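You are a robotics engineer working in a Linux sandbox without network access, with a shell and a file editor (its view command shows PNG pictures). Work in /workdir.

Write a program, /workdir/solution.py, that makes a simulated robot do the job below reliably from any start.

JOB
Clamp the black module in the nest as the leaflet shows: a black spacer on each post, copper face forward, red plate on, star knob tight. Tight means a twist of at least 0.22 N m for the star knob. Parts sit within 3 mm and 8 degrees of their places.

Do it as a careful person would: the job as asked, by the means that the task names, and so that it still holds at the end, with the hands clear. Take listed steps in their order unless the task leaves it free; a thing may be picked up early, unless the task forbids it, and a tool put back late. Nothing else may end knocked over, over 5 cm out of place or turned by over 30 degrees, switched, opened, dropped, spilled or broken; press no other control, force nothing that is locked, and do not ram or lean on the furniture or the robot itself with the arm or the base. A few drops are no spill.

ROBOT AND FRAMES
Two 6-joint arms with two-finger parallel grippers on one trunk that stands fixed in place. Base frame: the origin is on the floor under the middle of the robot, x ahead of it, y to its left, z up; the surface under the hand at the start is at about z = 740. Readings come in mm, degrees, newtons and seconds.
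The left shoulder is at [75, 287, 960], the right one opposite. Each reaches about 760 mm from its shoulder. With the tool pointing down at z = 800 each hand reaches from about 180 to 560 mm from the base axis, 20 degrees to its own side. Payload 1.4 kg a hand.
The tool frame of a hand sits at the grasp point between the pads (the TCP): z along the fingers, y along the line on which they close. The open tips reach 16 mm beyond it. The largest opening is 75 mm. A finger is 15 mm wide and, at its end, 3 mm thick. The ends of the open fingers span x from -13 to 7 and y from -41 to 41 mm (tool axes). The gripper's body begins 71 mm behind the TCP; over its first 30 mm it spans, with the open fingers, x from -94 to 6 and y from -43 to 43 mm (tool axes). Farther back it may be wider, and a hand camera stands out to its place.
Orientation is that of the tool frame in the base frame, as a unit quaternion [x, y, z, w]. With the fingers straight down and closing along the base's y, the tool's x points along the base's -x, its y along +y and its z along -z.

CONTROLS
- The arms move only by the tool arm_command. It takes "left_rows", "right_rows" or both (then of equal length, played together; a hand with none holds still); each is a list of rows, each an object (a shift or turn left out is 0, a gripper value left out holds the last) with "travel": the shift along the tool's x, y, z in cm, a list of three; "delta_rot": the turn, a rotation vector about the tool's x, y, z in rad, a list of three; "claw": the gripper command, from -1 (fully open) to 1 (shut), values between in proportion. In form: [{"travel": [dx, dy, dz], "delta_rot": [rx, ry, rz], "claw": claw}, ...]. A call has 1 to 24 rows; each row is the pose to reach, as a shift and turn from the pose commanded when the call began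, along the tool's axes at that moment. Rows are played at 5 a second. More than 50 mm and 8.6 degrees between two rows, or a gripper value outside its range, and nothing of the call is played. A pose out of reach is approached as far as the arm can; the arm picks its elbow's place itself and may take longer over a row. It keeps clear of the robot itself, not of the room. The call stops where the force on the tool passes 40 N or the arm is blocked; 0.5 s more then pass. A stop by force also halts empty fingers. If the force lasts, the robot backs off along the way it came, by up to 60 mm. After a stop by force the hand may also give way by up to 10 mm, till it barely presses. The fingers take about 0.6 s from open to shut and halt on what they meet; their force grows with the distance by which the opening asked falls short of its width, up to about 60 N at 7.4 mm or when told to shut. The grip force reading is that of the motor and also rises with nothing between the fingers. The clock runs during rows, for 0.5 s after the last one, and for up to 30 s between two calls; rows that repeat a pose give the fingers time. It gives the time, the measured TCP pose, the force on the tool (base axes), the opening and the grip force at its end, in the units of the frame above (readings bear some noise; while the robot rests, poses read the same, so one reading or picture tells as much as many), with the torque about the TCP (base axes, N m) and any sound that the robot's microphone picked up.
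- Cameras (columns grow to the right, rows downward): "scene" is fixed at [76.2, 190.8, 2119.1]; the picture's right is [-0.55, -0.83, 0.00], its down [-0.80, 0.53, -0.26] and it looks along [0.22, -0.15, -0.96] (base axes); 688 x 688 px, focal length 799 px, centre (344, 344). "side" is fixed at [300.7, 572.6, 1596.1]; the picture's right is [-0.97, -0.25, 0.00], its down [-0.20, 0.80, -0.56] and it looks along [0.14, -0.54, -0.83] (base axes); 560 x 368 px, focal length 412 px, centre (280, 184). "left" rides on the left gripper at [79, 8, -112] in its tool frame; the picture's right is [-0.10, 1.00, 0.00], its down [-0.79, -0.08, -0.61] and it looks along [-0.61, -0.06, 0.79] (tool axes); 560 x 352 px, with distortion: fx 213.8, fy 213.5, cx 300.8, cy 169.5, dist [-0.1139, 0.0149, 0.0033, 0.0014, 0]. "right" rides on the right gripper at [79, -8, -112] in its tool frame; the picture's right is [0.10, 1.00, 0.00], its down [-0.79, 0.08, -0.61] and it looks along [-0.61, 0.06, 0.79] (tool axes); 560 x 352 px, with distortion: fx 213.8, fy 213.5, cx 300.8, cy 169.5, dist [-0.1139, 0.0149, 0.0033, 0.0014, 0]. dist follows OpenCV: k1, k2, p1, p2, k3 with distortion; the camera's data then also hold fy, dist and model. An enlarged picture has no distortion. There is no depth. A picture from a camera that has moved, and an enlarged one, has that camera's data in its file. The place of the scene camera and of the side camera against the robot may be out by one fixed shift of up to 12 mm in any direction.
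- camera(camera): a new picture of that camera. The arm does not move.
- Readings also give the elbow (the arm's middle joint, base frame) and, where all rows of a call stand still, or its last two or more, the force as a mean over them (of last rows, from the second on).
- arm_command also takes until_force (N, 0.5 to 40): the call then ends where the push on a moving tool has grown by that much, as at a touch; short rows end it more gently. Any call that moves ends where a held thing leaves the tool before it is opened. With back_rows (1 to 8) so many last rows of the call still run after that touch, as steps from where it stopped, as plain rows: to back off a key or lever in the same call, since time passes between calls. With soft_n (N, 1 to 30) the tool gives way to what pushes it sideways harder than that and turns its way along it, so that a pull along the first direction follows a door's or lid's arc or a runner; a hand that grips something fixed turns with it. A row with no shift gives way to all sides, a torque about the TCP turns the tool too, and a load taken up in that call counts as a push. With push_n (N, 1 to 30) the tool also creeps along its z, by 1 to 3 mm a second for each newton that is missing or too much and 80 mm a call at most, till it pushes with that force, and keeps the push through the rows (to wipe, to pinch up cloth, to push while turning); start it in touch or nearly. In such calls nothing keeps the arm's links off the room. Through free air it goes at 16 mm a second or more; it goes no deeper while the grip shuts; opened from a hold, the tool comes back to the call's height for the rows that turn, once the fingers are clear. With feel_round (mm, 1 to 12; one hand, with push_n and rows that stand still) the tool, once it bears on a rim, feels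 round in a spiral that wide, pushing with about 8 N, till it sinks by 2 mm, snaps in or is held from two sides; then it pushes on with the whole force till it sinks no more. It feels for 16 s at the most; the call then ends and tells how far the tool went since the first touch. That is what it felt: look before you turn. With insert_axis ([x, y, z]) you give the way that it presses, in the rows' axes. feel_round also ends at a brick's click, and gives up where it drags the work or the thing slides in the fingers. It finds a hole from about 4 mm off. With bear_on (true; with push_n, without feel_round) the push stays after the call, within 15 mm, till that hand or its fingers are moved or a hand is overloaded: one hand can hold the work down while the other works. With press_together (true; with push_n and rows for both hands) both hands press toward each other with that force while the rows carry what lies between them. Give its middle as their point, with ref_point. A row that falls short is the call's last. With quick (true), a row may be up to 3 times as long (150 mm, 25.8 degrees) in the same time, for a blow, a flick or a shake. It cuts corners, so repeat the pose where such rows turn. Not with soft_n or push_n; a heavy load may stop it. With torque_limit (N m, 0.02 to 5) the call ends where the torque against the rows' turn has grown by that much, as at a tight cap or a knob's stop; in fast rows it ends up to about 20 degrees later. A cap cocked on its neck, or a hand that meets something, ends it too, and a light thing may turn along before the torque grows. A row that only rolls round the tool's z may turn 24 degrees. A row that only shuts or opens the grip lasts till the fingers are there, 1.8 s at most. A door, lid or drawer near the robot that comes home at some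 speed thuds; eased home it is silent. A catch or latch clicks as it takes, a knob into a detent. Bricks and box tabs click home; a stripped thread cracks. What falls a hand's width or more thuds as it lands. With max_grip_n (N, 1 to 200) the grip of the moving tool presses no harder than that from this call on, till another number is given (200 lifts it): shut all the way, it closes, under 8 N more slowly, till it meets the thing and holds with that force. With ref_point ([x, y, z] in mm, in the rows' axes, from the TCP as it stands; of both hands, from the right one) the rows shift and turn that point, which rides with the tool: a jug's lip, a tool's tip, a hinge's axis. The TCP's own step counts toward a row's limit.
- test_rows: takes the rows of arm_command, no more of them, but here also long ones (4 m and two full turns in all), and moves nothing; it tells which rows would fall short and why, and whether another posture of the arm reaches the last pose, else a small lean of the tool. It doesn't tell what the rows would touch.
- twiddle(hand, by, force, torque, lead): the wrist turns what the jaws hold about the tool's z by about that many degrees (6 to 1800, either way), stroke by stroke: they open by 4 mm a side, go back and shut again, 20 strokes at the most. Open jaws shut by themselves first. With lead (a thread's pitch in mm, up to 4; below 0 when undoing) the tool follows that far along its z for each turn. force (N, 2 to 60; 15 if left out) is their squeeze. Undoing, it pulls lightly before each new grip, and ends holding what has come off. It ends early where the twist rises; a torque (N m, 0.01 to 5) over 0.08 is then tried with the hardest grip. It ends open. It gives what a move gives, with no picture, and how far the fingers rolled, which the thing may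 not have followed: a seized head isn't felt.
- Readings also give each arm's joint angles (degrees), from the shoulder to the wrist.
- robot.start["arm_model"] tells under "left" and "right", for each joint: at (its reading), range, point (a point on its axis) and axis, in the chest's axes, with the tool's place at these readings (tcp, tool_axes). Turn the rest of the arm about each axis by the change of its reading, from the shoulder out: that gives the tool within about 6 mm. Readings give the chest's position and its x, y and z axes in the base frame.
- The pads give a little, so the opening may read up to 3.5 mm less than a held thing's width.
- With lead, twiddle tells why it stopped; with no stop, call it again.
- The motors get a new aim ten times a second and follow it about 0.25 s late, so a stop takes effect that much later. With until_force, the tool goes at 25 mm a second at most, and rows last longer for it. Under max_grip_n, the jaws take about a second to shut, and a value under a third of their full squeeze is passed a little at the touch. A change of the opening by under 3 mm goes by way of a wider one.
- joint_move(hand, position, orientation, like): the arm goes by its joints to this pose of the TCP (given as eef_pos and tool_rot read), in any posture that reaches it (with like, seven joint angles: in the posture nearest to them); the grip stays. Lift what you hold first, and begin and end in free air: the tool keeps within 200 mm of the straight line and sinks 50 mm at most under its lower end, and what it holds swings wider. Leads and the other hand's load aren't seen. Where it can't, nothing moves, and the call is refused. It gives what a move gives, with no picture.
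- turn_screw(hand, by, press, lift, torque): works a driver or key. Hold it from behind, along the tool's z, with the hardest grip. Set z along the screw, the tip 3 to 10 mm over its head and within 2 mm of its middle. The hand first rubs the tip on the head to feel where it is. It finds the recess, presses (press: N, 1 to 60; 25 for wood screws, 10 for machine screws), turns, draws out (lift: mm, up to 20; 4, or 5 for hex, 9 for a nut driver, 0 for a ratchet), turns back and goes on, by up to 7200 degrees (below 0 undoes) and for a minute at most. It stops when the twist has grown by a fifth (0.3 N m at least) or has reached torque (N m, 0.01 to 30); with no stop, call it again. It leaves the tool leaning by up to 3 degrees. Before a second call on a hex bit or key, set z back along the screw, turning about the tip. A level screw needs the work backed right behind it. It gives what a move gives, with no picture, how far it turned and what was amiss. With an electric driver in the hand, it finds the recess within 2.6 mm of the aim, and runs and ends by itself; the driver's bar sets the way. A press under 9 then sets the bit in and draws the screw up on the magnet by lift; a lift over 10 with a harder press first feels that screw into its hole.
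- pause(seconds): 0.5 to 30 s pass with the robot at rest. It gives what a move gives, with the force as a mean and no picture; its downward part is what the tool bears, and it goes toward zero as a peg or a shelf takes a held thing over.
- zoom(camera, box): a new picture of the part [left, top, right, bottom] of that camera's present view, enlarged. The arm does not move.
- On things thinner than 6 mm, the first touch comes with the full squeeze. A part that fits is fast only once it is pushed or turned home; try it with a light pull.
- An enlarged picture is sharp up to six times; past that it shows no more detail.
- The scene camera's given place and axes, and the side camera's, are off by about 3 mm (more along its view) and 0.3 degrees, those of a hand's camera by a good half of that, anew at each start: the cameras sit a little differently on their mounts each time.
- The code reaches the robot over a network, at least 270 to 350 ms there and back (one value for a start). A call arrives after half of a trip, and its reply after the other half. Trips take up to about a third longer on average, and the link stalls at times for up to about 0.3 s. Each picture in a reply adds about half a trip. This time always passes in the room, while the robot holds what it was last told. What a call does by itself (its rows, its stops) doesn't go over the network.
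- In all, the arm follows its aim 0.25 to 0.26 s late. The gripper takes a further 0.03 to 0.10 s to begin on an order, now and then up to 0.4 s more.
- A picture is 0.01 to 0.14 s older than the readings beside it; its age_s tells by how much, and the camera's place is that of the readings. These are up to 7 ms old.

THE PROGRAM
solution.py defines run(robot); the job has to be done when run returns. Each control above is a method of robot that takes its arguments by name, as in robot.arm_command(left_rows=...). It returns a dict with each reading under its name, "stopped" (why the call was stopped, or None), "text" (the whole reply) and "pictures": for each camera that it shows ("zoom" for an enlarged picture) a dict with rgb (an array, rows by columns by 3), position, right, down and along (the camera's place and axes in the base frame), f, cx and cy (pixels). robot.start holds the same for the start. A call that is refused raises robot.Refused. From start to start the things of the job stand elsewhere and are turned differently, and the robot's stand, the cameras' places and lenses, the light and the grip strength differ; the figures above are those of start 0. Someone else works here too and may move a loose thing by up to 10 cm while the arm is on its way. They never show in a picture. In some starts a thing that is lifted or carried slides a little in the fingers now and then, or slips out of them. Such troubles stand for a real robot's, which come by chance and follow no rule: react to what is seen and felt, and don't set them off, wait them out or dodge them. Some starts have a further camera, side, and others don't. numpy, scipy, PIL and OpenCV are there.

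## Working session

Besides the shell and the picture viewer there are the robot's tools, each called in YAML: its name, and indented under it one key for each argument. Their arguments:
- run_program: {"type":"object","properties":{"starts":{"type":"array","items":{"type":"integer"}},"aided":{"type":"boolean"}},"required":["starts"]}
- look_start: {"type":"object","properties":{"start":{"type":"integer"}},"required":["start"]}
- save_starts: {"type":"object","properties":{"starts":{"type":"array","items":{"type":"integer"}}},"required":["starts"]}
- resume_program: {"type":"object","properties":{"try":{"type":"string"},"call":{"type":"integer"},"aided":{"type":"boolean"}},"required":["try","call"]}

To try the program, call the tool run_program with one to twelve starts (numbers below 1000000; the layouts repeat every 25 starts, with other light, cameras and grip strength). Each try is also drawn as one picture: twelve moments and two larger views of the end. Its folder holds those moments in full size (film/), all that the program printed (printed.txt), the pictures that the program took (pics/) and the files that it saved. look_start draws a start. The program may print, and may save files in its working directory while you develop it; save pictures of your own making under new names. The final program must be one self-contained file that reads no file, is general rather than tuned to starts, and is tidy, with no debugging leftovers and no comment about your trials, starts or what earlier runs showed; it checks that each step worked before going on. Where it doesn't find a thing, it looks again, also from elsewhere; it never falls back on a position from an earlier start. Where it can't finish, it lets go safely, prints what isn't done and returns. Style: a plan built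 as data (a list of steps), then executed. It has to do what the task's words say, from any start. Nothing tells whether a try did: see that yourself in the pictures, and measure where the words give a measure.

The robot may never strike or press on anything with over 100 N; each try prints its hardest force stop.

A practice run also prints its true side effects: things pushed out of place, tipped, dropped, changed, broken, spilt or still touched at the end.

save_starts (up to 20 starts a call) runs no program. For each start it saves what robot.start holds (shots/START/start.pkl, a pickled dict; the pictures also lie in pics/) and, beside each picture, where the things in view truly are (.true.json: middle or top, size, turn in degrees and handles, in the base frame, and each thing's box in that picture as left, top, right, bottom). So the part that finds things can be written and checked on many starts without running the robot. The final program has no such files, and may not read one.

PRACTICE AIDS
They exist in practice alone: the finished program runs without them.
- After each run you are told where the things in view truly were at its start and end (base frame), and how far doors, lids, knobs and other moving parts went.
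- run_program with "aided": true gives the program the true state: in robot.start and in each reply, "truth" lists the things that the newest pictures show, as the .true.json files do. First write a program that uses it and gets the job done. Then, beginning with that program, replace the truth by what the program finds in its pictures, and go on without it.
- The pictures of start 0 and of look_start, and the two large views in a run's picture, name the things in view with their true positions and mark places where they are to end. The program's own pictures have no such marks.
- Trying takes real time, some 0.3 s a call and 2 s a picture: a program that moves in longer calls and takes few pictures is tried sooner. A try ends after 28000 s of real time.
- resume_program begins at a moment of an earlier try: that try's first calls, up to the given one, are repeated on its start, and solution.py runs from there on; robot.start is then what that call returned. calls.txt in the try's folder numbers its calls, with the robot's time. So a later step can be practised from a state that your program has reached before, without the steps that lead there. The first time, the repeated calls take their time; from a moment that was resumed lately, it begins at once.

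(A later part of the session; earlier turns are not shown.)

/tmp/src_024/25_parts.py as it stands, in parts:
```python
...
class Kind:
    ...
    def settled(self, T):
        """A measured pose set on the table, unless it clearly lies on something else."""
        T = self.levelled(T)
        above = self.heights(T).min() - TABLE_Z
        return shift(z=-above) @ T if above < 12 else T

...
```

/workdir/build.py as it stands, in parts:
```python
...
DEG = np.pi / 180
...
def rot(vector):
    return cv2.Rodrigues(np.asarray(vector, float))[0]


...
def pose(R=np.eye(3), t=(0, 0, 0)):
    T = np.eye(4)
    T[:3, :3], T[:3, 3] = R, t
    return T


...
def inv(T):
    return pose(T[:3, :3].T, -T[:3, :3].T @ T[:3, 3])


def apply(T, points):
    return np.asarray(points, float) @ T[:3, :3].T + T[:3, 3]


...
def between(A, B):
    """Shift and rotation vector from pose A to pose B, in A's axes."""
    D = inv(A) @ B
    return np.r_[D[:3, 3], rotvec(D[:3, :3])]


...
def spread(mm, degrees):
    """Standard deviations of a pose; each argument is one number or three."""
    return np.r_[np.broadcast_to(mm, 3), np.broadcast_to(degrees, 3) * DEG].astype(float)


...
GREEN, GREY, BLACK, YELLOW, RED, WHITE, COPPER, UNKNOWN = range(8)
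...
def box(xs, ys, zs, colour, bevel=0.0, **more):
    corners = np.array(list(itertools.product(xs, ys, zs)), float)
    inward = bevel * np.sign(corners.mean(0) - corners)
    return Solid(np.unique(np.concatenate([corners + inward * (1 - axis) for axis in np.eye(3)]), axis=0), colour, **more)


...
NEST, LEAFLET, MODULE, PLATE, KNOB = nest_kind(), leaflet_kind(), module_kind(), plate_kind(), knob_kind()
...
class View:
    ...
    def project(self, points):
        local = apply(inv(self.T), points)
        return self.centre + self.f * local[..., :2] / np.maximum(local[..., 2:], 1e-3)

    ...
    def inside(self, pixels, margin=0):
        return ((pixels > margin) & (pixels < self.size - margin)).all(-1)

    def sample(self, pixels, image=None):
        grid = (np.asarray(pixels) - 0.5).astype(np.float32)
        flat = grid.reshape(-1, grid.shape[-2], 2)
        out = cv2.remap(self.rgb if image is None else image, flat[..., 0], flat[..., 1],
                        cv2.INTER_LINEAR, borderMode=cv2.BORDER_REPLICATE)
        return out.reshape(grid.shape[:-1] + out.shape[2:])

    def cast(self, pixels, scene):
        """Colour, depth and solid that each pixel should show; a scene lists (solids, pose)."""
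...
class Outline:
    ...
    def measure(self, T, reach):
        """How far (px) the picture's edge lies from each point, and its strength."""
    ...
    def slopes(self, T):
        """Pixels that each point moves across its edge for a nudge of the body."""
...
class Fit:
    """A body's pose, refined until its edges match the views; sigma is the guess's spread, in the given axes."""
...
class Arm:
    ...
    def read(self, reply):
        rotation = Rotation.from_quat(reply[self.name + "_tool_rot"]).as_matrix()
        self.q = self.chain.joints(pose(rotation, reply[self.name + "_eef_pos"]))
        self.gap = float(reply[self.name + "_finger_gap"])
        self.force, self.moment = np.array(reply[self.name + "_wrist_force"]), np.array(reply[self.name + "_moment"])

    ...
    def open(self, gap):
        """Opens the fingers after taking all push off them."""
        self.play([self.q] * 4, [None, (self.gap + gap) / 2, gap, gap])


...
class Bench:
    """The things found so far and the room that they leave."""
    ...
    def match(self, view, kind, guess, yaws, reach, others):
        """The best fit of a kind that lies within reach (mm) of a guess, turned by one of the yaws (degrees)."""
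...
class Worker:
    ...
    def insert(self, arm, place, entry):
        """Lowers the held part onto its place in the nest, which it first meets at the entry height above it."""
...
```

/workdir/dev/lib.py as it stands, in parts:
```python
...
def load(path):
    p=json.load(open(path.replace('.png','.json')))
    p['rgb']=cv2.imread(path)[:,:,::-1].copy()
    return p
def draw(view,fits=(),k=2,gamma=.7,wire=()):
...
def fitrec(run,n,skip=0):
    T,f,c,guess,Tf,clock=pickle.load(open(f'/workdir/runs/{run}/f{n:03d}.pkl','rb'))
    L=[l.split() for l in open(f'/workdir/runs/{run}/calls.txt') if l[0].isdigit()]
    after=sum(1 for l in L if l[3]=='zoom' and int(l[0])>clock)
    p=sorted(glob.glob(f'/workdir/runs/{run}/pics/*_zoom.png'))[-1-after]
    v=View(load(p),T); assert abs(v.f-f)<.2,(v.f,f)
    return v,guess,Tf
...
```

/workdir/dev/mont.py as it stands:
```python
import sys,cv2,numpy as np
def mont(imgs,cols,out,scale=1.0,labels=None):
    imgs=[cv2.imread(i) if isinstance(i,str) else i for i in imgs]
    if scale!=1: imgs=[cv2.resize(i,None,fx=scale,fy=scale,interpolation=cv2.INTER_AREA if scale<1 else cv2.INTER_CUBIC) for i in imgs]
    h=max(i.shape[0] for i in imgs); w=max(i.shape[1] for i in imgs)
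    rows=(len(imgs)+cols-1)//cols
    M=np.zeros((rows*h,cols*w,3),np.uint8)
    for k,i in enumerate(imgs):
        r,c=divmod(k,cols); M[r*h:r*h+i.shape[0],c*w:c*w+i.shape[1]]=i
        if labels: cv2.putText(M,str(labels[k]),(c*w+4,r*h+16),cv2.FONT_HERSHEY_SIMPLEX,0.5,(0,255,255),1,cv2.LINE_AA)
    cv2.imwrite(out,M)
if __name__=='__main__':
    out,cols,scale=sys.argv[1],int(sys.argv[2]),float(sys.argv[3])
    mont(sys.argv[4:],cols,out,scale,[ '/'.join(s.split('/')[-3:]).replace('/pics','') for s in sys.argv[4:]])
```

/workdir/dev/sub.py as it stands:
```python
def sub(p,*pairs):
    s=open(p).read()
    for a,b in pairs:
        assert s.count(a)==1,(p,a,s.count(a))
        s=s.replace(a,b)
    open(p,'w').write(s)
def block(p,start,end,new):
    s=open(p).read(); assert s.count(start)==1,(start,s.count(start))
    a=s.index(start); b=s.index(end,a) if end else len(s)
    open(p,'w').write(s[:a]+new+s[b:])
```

View /tmp/m.png

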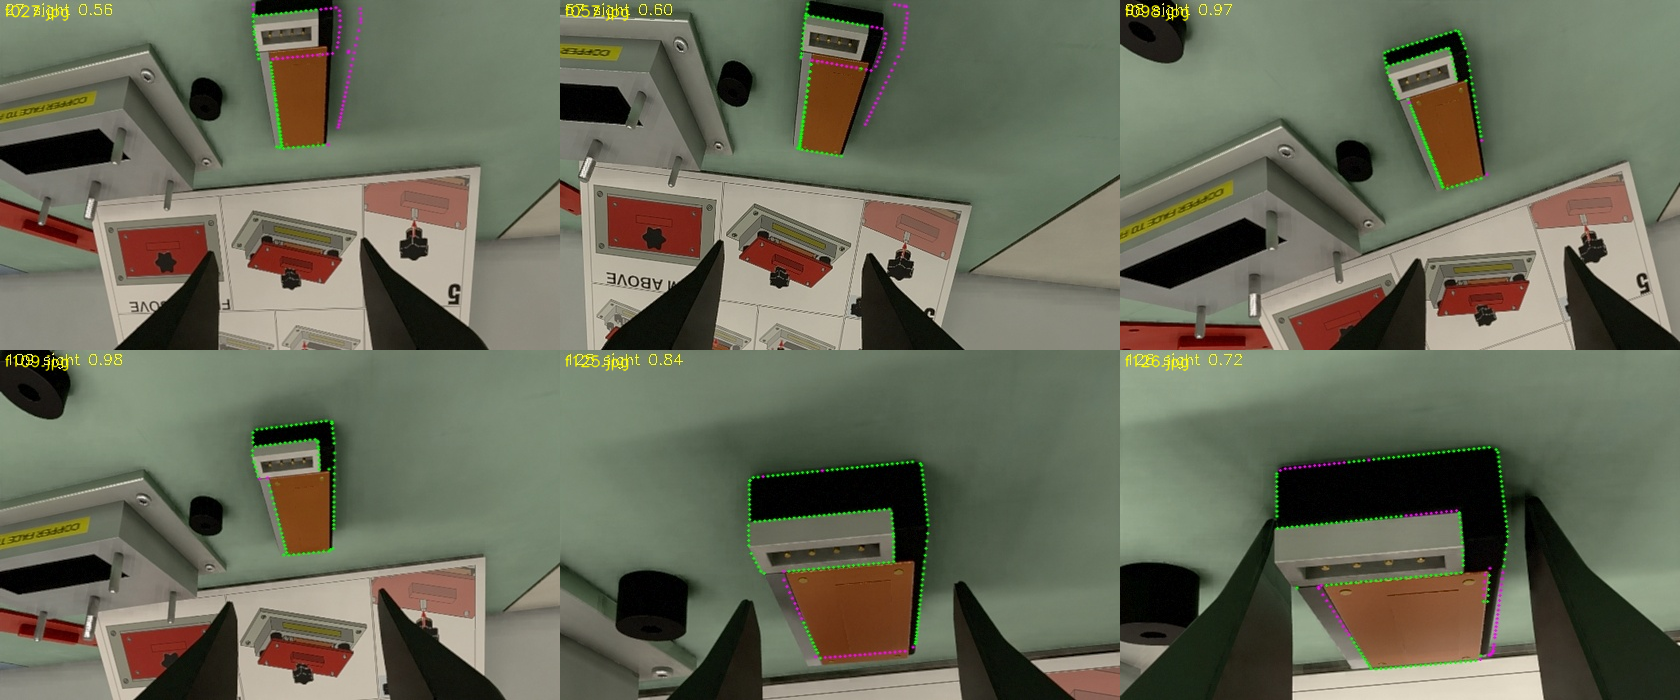

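```bash
cd /workdir && cat dev/refit_module.py; ls runs/025_start53/pics | tail -8; cd runs/025_start53/pics; python3 ../../../dev/mont.py /tmp/m.png 4 0.6 $(ls *_zoom.png | tail -8)
```

```text
import sys; sys.path.insert(0,'/workdir/dev')
from lib import *
recs=pickle.load(open('/tmp/modrecs.pkl','rb'))[::1]
def bev(xs,ys,zs,b,colour):
    lo,hi=np.array([xs,ys,zs],float).T; pts=[]
    for c in itertools.product(*zip(lo,hi)):
        s=np.sign((lo+hi)/2-c)
        pts+=[c+b*s*(1-e) for e in np.eye(3)]
    return Solid(pts,colour)
P=np.array([[-45,45,-8.4,10.1,0,41.55],[-41.5,41.5,-7.1,8.2,40,41.6],[31.9,45.3,-9.4,-2.5,8.5,41.58],[-44.9,32,-9.2,-8.3,2,40.5],[-44.3,31.3,-9.8,-8.4,4,37]],float)
C=[BLACK,WHITE,WHITE,WHITE,COPPER]
def model(P): return [bev(*P[0].reshape(3,2),0.9,BLACK)]+[box(*p.reshape(3,2),c) for p,c in zip(P[1:],C[1:])]
sig=np.array([[.02,.02,.5,.5,.02,.3],[1,1,1,1,.001,.3],[1,.3,.5,1,3,.3],[.5,.5,.3,.001,1,1],[1,1,.3,.001,1,1]]).ravel(); P0=P.copy()
Ts=[r[3] for r in recs]
for it in range(4):
    S=model(P); H=np.diag(sig**-2.); g=-(P-P0).ravel()/sig**2; sh=[]
    for i,(run,n,v,T0) in enumerate(recs):
        eye=apply(inv(T0),v.T[:3,3]); 
        f=Fit([v],S,T0,spread(2,(.4,.4,1)),[],(8,4,3),start=Ts[i]); Ts[i]=f.T; o=f.outlines[0]
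        off,st=o.measure(f.T,4); J=o.slopes(f.T); sh.append(f.share)
        A=np.zeros((len(off),P.size))
        for k in range(len(off)):
            b=P[o.owner[k]].reshape(3,2); u=np.clip((o.points[k]-b[:,0])/(b[:,1]-b[:,0]),0,1)
            A[k,o.owner[k]*6:o.owner[k]*6+6]=np.c_[J[k,:3]*(1-u),J[k,:3]*u].ravel()
        w=np.clip((st-.15)/.3,0,1)/(1+(off/1.5)**2)**2/1.5**2
        B=(J.T*w)@J+np.diag(spread(2,(.4,.4,1))**-2.); K=(A.T*w)@J@np.linalg.inv(B)
        H+=(A.T*w)@A-K@(J.T*w)@A; g+=(A.T*w)@off-K@((J.T*w)@off-between(T0,f.T)/spread(2,(.4,.4,1))**2)
    P+=np.linalg.solve(H,g).reshape(P.shape)
    P[1,5]=max(P[1,5],P[0,5]+.05); P[2,5]=max(P[2,5],P[0,5]+.03); P[2,1]=max(P[2,1],P[0,1]+.03)
    print(np.mean(sh),np.min(sh)); 
print(P, np.sqrt(np.diag(np.linalg.inv(H))).reshape(P.shape))
d=np.array([between(r[3],T)/[1,1,1,DEG,DEG,DEG] for r,T in zip(recs,Ts)]); print(d.mean(0),d.std(0), np.mean([T[2,3] for T in Ts]))
077_zoom.json
077_zoom.png
081_zoom.json
081_zoom.png
085_zoom.json
085_zoom.png
086_zoom.json
086_zoom.png
```

View /tmp/m.png

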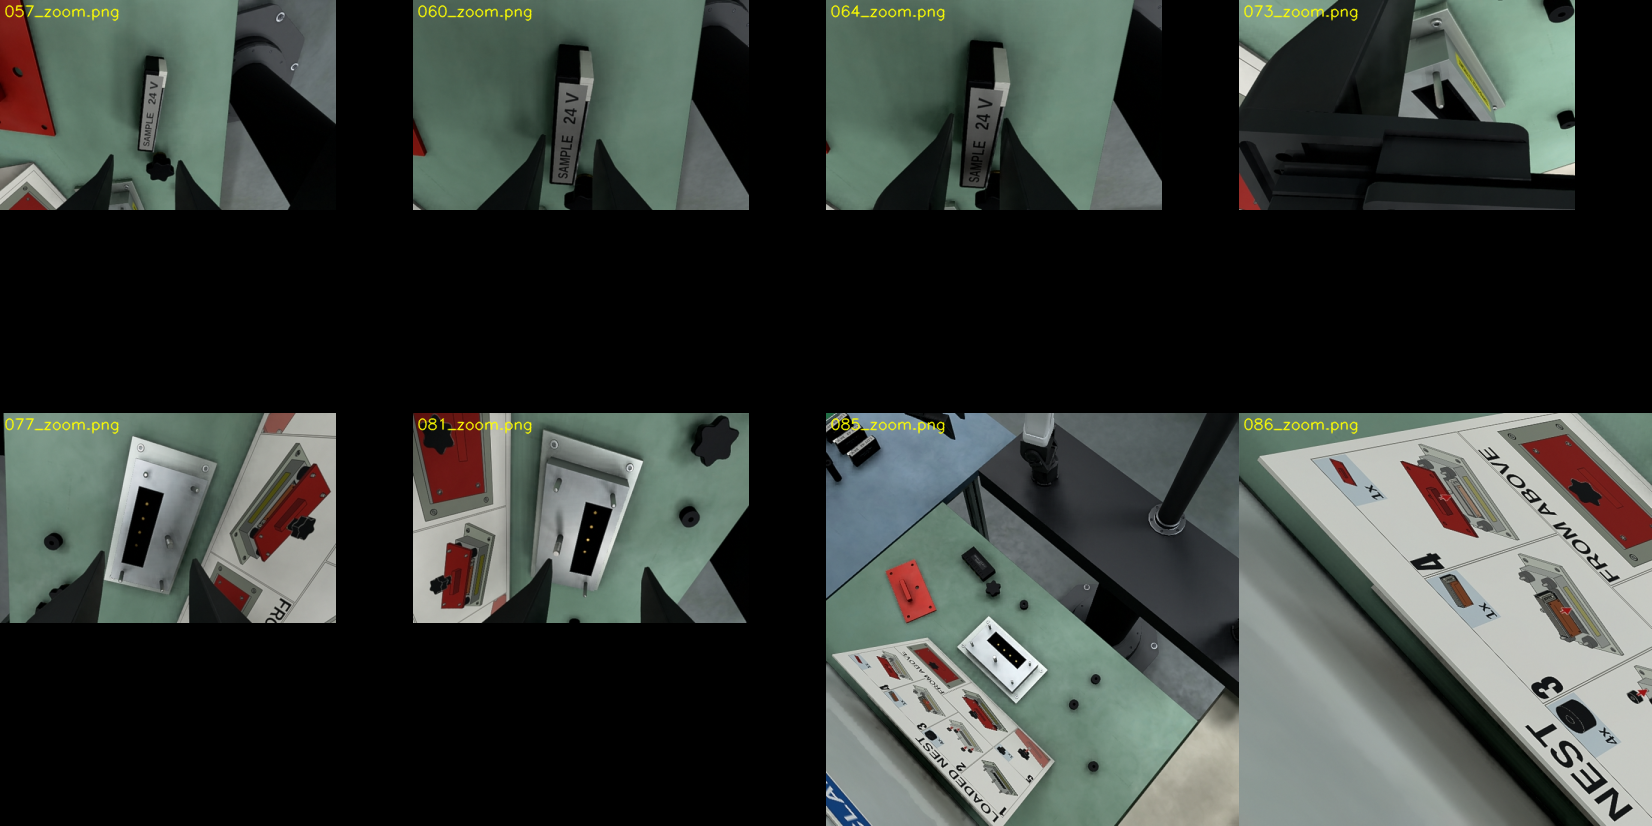

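```bash
cd /workdir && cat > /tmp/recs.py <<'E'
import sys; sys.path.insert(0,'/workdir/dev')
from lib import *
recs=[]; firsts=[]
for run in sorted(sum([glob.glob(f'/workdir/runs/{p}*') for p in('016','017','021','025')],[])):
    run=run.split('/')[-1]; kind=None; group=[]; k=0
    for l in open(f'/workdir/runs/{run}/log.txt'):
        p=l.split()
        if len(p)<2: continue
        if p[1]=='transfer': kind=p[2]; k=0; group=[]
        elif p[1]=='fit' and p[3]=='sight' and kind=='module': group.append((int(p[2]),float(p[4]),int(p[5])))
        elif p[1]=='sight' and kind=='module' and group:
            n,sh,c=max(group,key=lambda g:g[2]**.5*g[1]**2)
            try: v,guess,T=fitrec(run,n)
            except AssertionError: print('skip',run,n); group=[]; continue
            (recs if k else firsts).append((run,n,v,T,sh,c,[g[0] for g in group])); k+=1; group=[]
pickle.dump(recs,open('/tmp/modrecs.pkl','wb')); pickle.dump(firsts,open('/tmp/modfirsts.pkl','wb'))
print(len(recs),len(firsts))
for r in recs:
    if abs(r[3][2,2])<.9: print(r[0],r[1],r[3][2,:3],r[4],r[5])
E
python3 /tmp/recs.py
```

```text
130 188
021_start53 23 [ 0.  1. -0.] 0.98 131
021_start53 24 [-0.  1. -0.] 1.0 130
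021_start53 29 [-1.  0.  0.] 0.97 121
021_start53 30 [-1.  0.  0.] 0.9 114
021_start53 45 [ 0.  1. -0.] 0.98 129
021_start53 46 [-0.  1.  0.] 0.96 130
021_start53 51 [0. 1. 0.] 1.0 139
021_start53 52 [-0.  1.  0.] 0.99 146
021_start53 57 [-0.  1.  0.] 1.0 141
021_start53 58 [-0.  1.  0.] 1.0 150
021_start53 63 [-0.  1.  0.] 0.98 146
021_start53 64 [-0.  1.  0.] 0.96 150
021_start56 22 [-0.01  1.    0.  ] 0.92 132
021_start56 23 [-0.01  1.    0.  ] 0.87 139
021_start56 112 [-1.  0. -0.] 0.94 100
021_start56 113 [-1.  0. -0.] 0.98 118
021_start60 23 [0. 1. 0.] 0.99 130
021_start60 24 [0. 1. 0.] 0.99 138
021_start60 29 [1. 0. 0.] 1.0 109
021_start60 30 [1. 0. 0.] 0.93 100
021_start82 24 [ 0.01 -1.    0.  ] 0.75 156
021_start82 25 [ 0. -1.  0.] 0.62 153
021_start82 39 [1.   0.01 0.  ] 0.91 146
021_start82 40 [1.   0.01 0.  ] 0.83 128
025_start56 36 [-0.01  1.    0.01] 0.92 132
025_start56 37 [-0.01  1.    0.01] 0.88 133
025_start56 87 [-1.  0. -0.] 1.0 109
025_start56 88 [-1.  0. -0.] 0.94 116
025_start61 41 [ 0. -1. -0.] 0.92 120
025_start61 42 [-0.01 -1.   -0.01] 0.81 128
025_start61 70 [ 0.01 -1.   -0.  ] 0.84 146
025_start61 72 [ 0.01 -1.   -0.  ] 0.78 169
025_start61 90 [ 1.   -0.   -0.02] 0.95 157
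025_start61 91 [ 1.   -0.    0.02] 0.88 156
025_start63 49 [-0.  1. -0.] 0.94 134
025_start63 50 [-0.01  1.   -0.  ] 0.9 141
025_start63 275 [1.   0.   0.01] 0.93 119
025_start63 276 [ 1.   -0.    0.01] 0.91 123
025_start82 125 [ 0.04 -1.    0.  ] 0.84 160
025_start82 128 [-0.01 -1.    0.02] 0.75 169
```

```bash
cd /workdir && cat > /tmp/cu.py <<'E'
import sys; sys.path.insert(0,'/workdir/dev')
from lib import *
recs=pickle.load(open('/tmp/modrecs.pkl','rb'))
ims=[]
for run,n in (('021_start82',25),('025_start61',42),('025_start61',72),('025_start82',125)):
    r=[r for r in recs if r[0]==run and r[1]==n][0]
    ims.append(draw(r[2],k=1.5,wire=[(MODULE.solids[2:],r[3])]))
mont(ims,2,'/tmp/m.png')
E
python3 /tmp/cu.py
```

```text
(no output)
```

View /tmp/m.png

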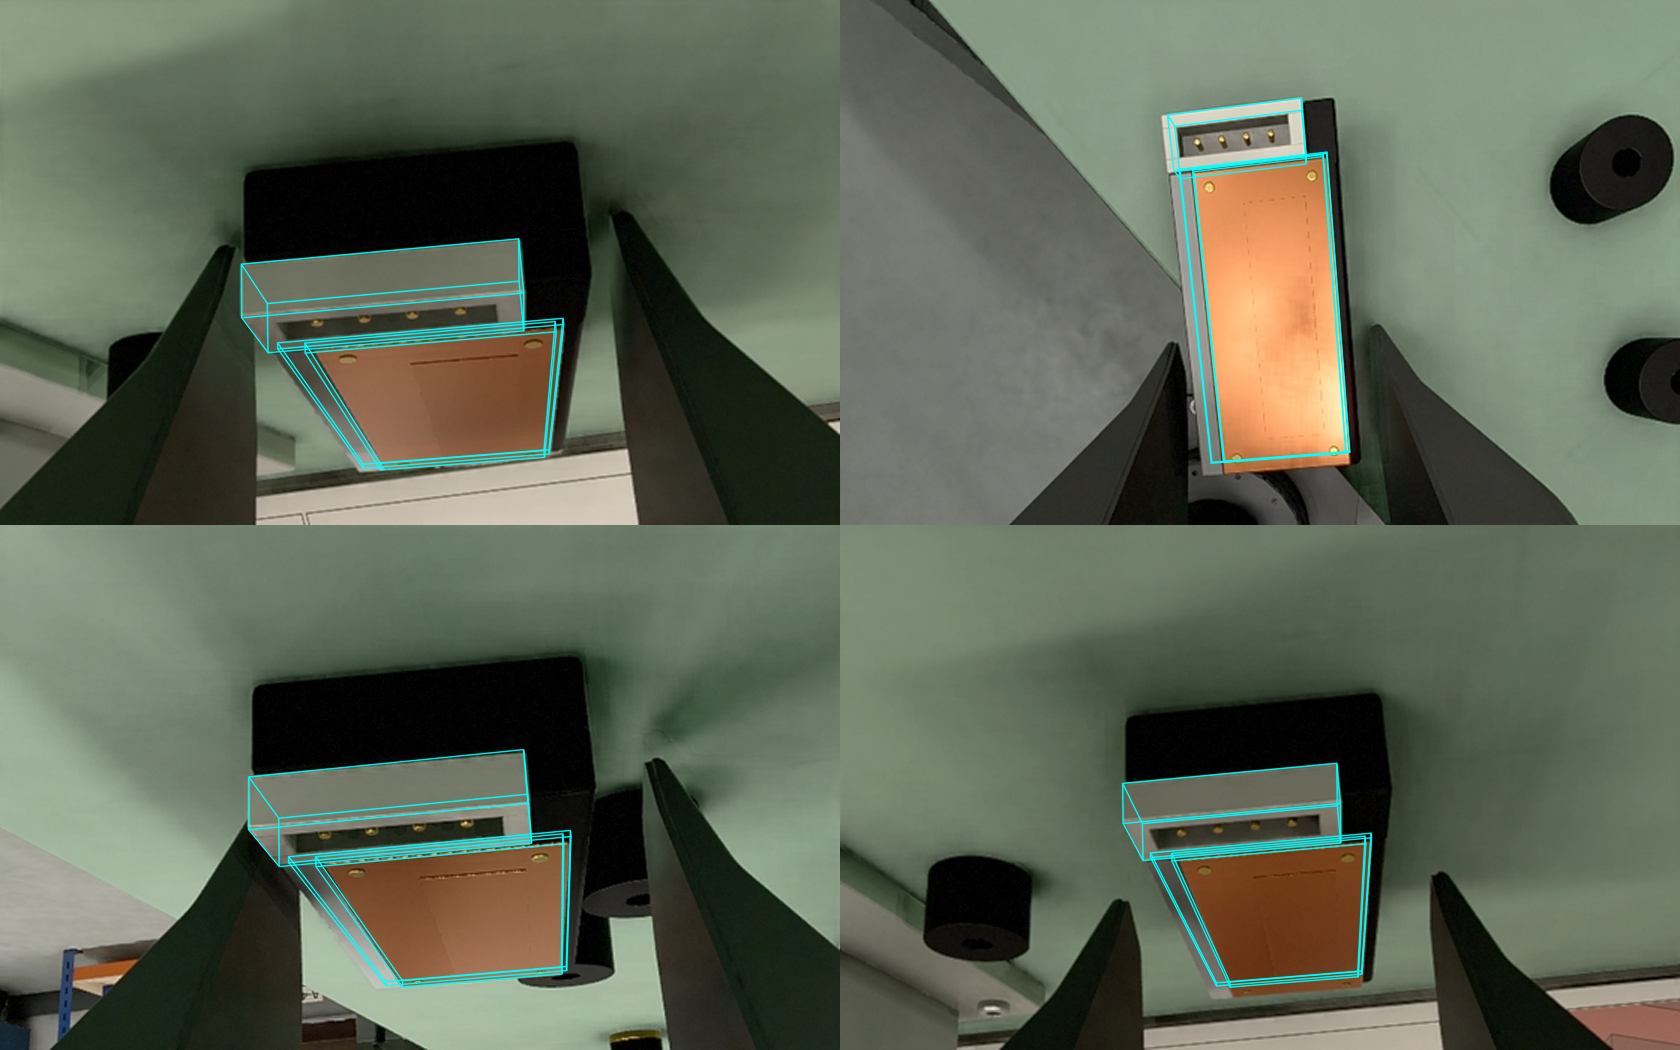

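```bash
cd /workdir && cat > dev/refit_module.py <<'E'
import sys; sys.path.insert(0,'/workdir/dev')
from lib import *
recs=[r[:4] for r in pickle.load(open('/tmp/modrecs.pkl','rb'))]
recs=[r for r in recs if abs(r[3][2,2])<.9]+[r for r in recs if abs(r[3][2,2])>=.9][::2]
P=np.array([[-45,45,-8.5,10.2,0,41.8],[-41.35,41.35,-7.15,8.05,40,41.9],[31.85,45.2,-9.5,-2.55,8.2,41.85],[-45,31.9,-9.6,-8.3,37,41.6],[-45,31.5,-9.8,-8.4,3.5,37]],float)
C=[BLACK,WHITE,WHITE,WHITE,COPPER]
def model(P): return [box(*P[0].reshape(3,2),BLACK,bevel=.9)]+[box(*p.reshape(3,2),c) for p,c in zip(P[1:],C[1:])]
sig=np.array([[.02,.02,.5,.5,.02,.3],[1,1,1,1,.001,.3],[1,.3,.5,1,3,.3],[.5,.5,.3,.001,1,1],[1,1,.3,.001,1,1]]).ravel(); P0=P.copy()
Ts=[r[3] for r in recs]; SG=spread(2,1)
print('old',np.mean([Fit([v],MODULE.solids,T0,SG,[],(8,4,3)).share for run,n,v,T0 in recs[:40]]),np.mean([Fit([v],MODULE.solids,T0,SG,[],(8,4,3)).share for run,n,v,T0 in recs[40:]]))
for it in range(5):
    S=model(P); H=np.diag(sig**-2.); g=-(P-P0).ravel()/sig**2; sh=[]
    for i,(run,n,v,T0) in enumerate(recs):
        f=Fit([v],S,T0,SG,[],(12,8,4,3),start=Ts[i]); Ts[i]=f.T; o=f.outlines[0]
        off,st=o.measure(f.T,5); J=o.slopes(f.T); sh.append(f.share)
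        A=np.zeros((len(off),P.size))
        for k in range(len(off)):
            b=P[o.owner[k]].reshape(3,2); u=np.clip((o.points[k]-b[:,0])/(b[:,1]-b[:,0]),0,1)
            A[k,o.owner[k]*6:o.owner[k]*6+6]=np.c_[J[k,:3]*(1-u),J[k,:3]*u].ravel()
        w=np.clip((st-.15)/.3,0,1)/(1+(off/2)**2)**2/1.5**2
        B=(J.T*w)@J+np.diag(SG**-2.); K=(A.T*w)@J@np.linalg.inv(B)
        H+=(A.T*w)@A-K@(J.T*w)@A; g+=(A.T*w)@off-K@((J.T*w)@off-between(T0,f.T)/SG**2)
    P+=np.linalg.solve(H,g).reshape(P.shape)
    P[1,5]=max(P[1,5],P[0,5]+.05); P[2,5]=max(P[2,5],P[0,5]+.03); P[2,1]=max(P[2,1],P[0,1]+.03)
    print(np.mean(sh[:40]),np.mean(sh[40:]),np.min(sh))
print(P, np.sqrt(np.diag(np.linalg.inv(H))).reshape(P.shape)); print(np.array(sh[:40]))
d=np.array([between(r[3],T)/[1,1,1,DEG,DEG,DEG] for r,T in zip(recs,Ts)])[40:]; print(d.mean(0),d.std(0))
ims=[]
for (run,n,v,T0),T in zip(recs,Ts):
    if (run,n) in (('021_start82',25),('025_start61',42),('025_start61',72),('025_start82',125),('025_start56',37),('021_start82',40)): ims.append(draw(v,[Fit([v],model(P),T0,SG,[],(4,3),start=T)],k=1))
mont(ims,3,'/tmp/m.png')
E
time python3 dev/refit_module.py
```

```text
old 0.9025061709364527 0.9831534733612494
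0.8955263469829244 0.9664586034605561 0.7003610108303249
0.9269055350811499 0.9845383375566571 0.7624309392265194
0.9316603871185112 0.9634433965474101 0.676056338028169
0.9334704648751618 0.9852229036962608 0.7802197802197802
0.934152574292907 0.9770863050678045 0.7431192660550459
[[-45.    45.    -8.48  10.5   -0.    41.72]
 [-41.14  41.22  -6.93   8.28  40.    42.03]
 [ 31.57  45.03  -9.34  -2.44   7.91  41.93]
 [-44.64  31.9   -9.35  -8.3   35.88  41.22]
 [-45.08  31.53  -9.34  -8.4    2.88  35.9 ]] [[0.02 0.02 0.09 0.07 0.02 0.05]
 [0.1  0.13 0.26 0.07 0.   0.11]
 [0.08 0.05 0.07 0.07 0.04 0.06]
 [0.19 0.5  0.08 0.   0.07 0.08]
 [0.2  0.11 0.08 0.   0.05 0.07]]
[0.98 1.   0.96 0.9  0.98 0.96 1.   1.   1.   1.   0.95 0.95 0.93 0.92 0.86 0.85 0.99 0.99 0.92 0.83 1.   0.93 0.87 0.78 0.95 0.93 1.   0.88 0.91 0.91 0.9  0.89 0.93
 0.88 0.96 0.89 0.92 0.91 0.99 0.94]
[-0.1  -0.09 -0.33 -0.04  0.03  0.02] [0.17 0.12 0.51 0.16 0.15 0.05]
real	0m20.878s
user	0m20.750s
sys	0m0.312s
```

View /tmp/m.png

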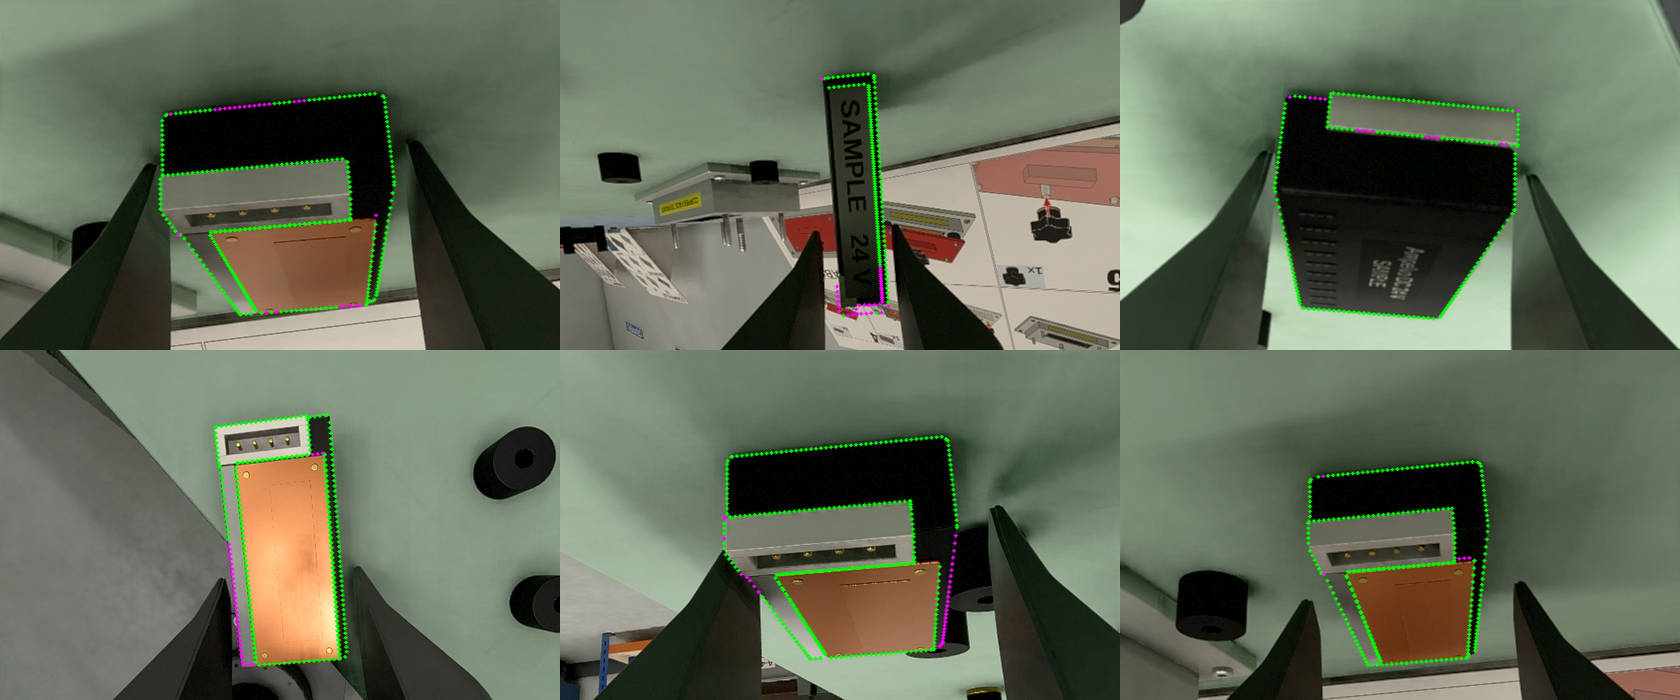

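```bash
cd /workdir && python3 - <<'E'
exec(open('dev/sub.py').read())
block('src/25_parts.py','    solids = [box((-45, 45), (-8.5, 10.2)','    falls = ','''    solids = [box((-45, 45), (-8.5, 10.3), (0, 41.75), BLACK, bevel=0.9), box((-41.2, 41.2), (-7, 8.2), (40, 41.9), WHITE),
              box((31.65, 45.1), (-9.4, -2.5), (8, 41.85), WHITE), box((-44.7, 31.9), (-9.35, -8.3), (35.9, 41.3), WHITE),
              box((-45.05, 31.55), (-9.4, -8.4), (2.9, 35.9), COPPER)]
''')
E
cat > /tmp/flips.py <<'E'
import sys; sys.path.insert(0,'/workdir/dev')
from lib import *
def agr(view,solids,T):
    drawn = view.project(apply(T, np.concatenate([solid.points for solid in solids])))
    grid = np.stack(np.meshgrid(*np.linspace(drawn.min(0) - 8, drawn.max(0) + 8, 70).T), -1).reshape(-1, 2)
    grid = grid[view.inside(grid)]
    if len(grid)<100: return [0,0,0]
    colour, _, owner = view.cast(grid, [(solids, T)])
    rgb = view.sample(grid); light = rgb.max(-1)
    own, around = (owner >= 0), colour!=BLACK
    if own.sum()<20: return [0,0,0]
    m=np.median(light[around]); red = rgb[:, 0] > 2.2 * rgb[:, 1] + 10; dark=(light<.5*m)&~red
    return [float(np.select([colour==BLACK,colour==COPPER],[dark,~dark],(light>k*m)&~red)[own].mean()) for k in (.5,.25,0)]
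F=pickle.load(open('/tmp/modfirsts.pkl','rb')); b=Bench(); out=[]
sel=[r for r in F if abs(r[3][2,2])>.9][::2]+[r for r in F if abs(r[3][2,2])<.9 and r[0][:3]=='025'][::2]
for run,n,v,T,sh,c,g in sel[int(sys.argv[1])::2]:
    rows=[]
    for R in [np.eye(3)]+[rot(np.pi*a) for a in np.eye(3)]:
        G=MODULE.settled(T)@pose(R,MODULE.middle-R@MODULE.middle)
        f=b.match(v,MODULE,G,[-6,0,6],30,[]); rows.append([f.T[2,0],f.T[2,1],f.T[2,2],f.merit,*agr(v,MODULE.solids,f.T)])
    out.append((run,n,v.inside(v.project(apply(T,MODULE.corners))).all(),np.array(rows)))
pickle.dump(out,open(f'/tmp/flips{sys.argv[1]}.pkl','wb'))
E
time (python3 /tmp/flips.py 0 & python3 /tmp/flips.py 1; wait); python3 - <<'E'
import pickle,numpy as np
np.set_printoptions(suppress=True,precision=2,linewidth=170)
for run,n,whole,r in sorted(pickle.load(open('/tmp/flips0.pkl','rb'))+pickle.load(open('/tmp/flips1.pkl','rb')),key=lambda x:x[:2]):
    s=r[:,3:4]*r[:,4:]**4; o=np.argsort(-s,0)
    print(run[:3],run[9:],n,int(whole),r[0,:3].round().astype(int),'best',o[0],[round(r[i,0]) for i in o[0]] if abs(r[0,0])>.5 else '','margin',np.array([s[o[0,k],k]/max(s[o[1,k],k],1e-3) for k in range(3)]).clip(0,9))
E
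```

```text
016 28 54 1 [0 0 1] best [0 0 0]  margin [9.   8.54 7.05]
016 30 55 1 [0 0 1] best [0 0 0]  margin [9. 9. 9.]
016 34 49 1 [0 0 1] best [0 0 0]  margin [5.4  5.36 3.23]
016 36 54 1 [0 0 1] best [0 0 0]  margin [7.32 6.86 4.51]
016 52 63 1 [0 0 1] best [0 0 0]  margin [9. 9. 9.]
016 57 55 1 [0 0 1] best [0 0 0]  margin [5.14 4.47 4.33]
016 57 81 1 [0 0 1] best [0 0 0]  margin [9. 9. 9.]
017 50 60 1 [0 0 1] best [0 0 0]  margin [4.31 4.48 2.41]
017 53 51 1 [0 0 1] best [0 0 0]  margin [6.91 6.64 6.47]
017 55 60 1 [0 0 1] best [0 0 0]  margin [9. 9. 9.]
017 58 57 1 [0 0 1] best [0 0 0]  margin [3.63 3.11 2.53]
017 60 62 1 [0 0 1] best [0 0 0]  margin [8.47 7.43 5.35]
017 64 56 1 [0 0 1] best [0 0 0]  margin [7.11 5.87 5.03]
017 77 55 1 [0 0 1] best [0 0 0]  margin [6.26 5.66 4.72]
017 82 58 1 [0 0 1] best [0 0 0]  margin [9. 9. 9.]
017 82 65 0 [0 0 1] best [0 0 0]  margin [6.54 6.75 9.  ]
021 53 31 1 [0 0 1] best [0 0 0]  margin [6.58 5.71 5.33]
021 60 13 1 [0 0 1] best [0 0 0]  margin [8.01 6.72 4.79]
021 82 15 1 [ 0  0 -1] best [2 2 2]  margin [5.67 5.34 5.27]
025 53 13 1 [0 0 1] best [0 0 0]  margin [5.94 5.12 4.92]
025 56 24 1 [0 1 0] best [0 0 0]  margin [1.62 1.6  1.6 ]
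025 56 56 0 [1 0 0] best [0 0 0] [1, 1, 1] margin [1.35 1.34 1.34]
025 56 81 0 [1 0 0] best [0 0 0] [1, 1, 1] margin [1.29 1.28 1.28]
025 56 106 0 [1 0 0] best [2 2 0] [-1, -1, 1] margin [2.02 1.19 1.16]
025 56 143 0 [1 0 0] best [2 2 2] [-1, -1, -1] margin [2.43 1.34 1.  ]
025 56 180 0 [1 0 0] best [2 0 0] [-1, 1, 1] margin [1.44 1.21 1.63]
025 56 217 0 [1 0 0] best [2 2 2] [-1, -1, -1] margin [1.86 1.46 1.07]
025 56 254 0 [1 0 0] best [2 2 0] [-1, -1, 1] margin [1.04 1.03 1.37]
025 56 292 0 [1 0 0] best [2 2 2] [-1, -1, -1] margin [1.64 1.51 1.11]
025 56 329 0 [1 0 0] best [2 2 2] [-1, -1, -1] margin [1.6  1.58 1.16]
025 56 366 0 [1 0 0] best [2 2 2] [-1, -1, -1] margin [2.44 1.49 1.03]
025 56 412 1 [1 0 0] best [0 0 0] [1, 1, 1] margin [9.   9.   8.11]
025 56 449 1 [1 0 0] best [0 0 0] [1, 1, 1] margin [9.   9.   7.28]
025 56 477 0 [1 0 0] best [2 2 0] [-1, -1, 1] margin [1.76 1.06 1.33]
025 56 510 0 [1 0 0] best [2 2 0] [-1, -1, 1] margin [2.23 1.31 1.07]
025 56 547 0 [1 0 0] best [2 2 0] [-1, -1, 1] margin [1.23 1.21 1.07]
025 56 604 1 [1 0 0] best [0 0 0] [1, 1, 1] margin [8.21 7.2  6.14]
025 56 645 0 [1 0 0] best [0 0 0] [1, 1, 1] margin [4.82 4.69 4.2 ]
025 56 687 1 [1 0 0] best [0 0 0] [1, 1, 1] margin [9.   9.   8.01]
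025 56 723 1 [1 0 0] best [0 0 0] [1, 1, 1] margin [9.   9.   7.22]
025 56 764 0 [1 0 0] best [0 0 0] [1, 1, 1] margin [3.68 3.39 2.9 ]
025 61 15 1 [ 0  0 -1] best [2 2 2]  margin [9.   9.   8.69]
025 61 50 1 [ 0 -1  0] best [0 0 0]  margin [9. 9. 9.]
025 61 108 1 [0 0 1] best [0 0 0]  margin [5.66 5.37 3.28]
025 63 31 1 [0 1 0] best [0 0 0]  margin [1.86 1.85 1.85]
025 63 51 0 [1 0 0] best [0 0 0] [1, 1, 1] margin [1.12 1.77 2.37]
025 63 90 0 [-1  0  0] best [0 0 2] [-1, -1, 1] margin [2.01 1.94 1.25]
025 63 133 0 [1 0 0] best [1 1 1] [1, 1, 1] margin [1.66 1.81 1.81]
025 63 165 0 [-1  0  0] best [2 2 2] [1, 1, 1] margin [1.44 1.57 1.57]
025 63 204 0 [1 0 0] best [0 0 0] [1, 1, 1] margin [1.06 1.74 2.42]
025 63 244 0 [-1  0  0] best [3 3 2] [1, 1, 1] margin [1.3  1.31 1.01]
025 63 277 1 [0 0 1] best [0 0 0]  margin [8.57 7.75 5.77]
025 79 25 1 [0 0 1] best [0 0 0]  margin [3.8  3.61 2.44]
025 82 27 0 [ 0 -1  0] best [0 0 0]  margin [2.03 1.82 2.66]
025 82 98 1 [ 0 -1  0] best [0 0 0]  margin [9. 9. 9.]
025 82 132 0 [1 0 0] best [2 0 0] [-1, 1, 1] margin [3.03 1.63 2.25]
025 82 167 0 [1 0 0] best [1 1 1] [1, 1, 1] margin [1.64 1.59 1.39]
025 82 201 0 [1 0 0] best [2 2 0] [-1, -1, 1] margin [2.43 1.11 1.21]
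025 82 258 1 [1 0 0] best [0 0 0] [1, 1, 1] margin [1.21 2.14 2.69]
025 82 290 0 [1 0 0] best [0 0 0] [1, 1, 1] margin [9. 9. 9.]
025 82 328 0 [-1  0  0] best [2 2 2] [1, 1, 1] margin [1.3  1.58 1.89]
025 82 373 0 [1 0 0] best [0 0 0] [1, 1, 1] margin [3.06 3.22 3.59]
025 82 408 0 [-1  0  0] best [3 3 3] [1, 1, 1] margin [2.25 2.26 2.3 ]
025 82 444 0 [-1  0  0] best [3 3 3] [1, 1, 1] margin [2.33 2.31 2.48]
025 82 480 0 [-1  0  0] best [2 2 2] [1, 1, 1] margin [1.13 1.47 1.96]
real	0m19.451s
user	0m33.198s
sys	0m4.717s
```

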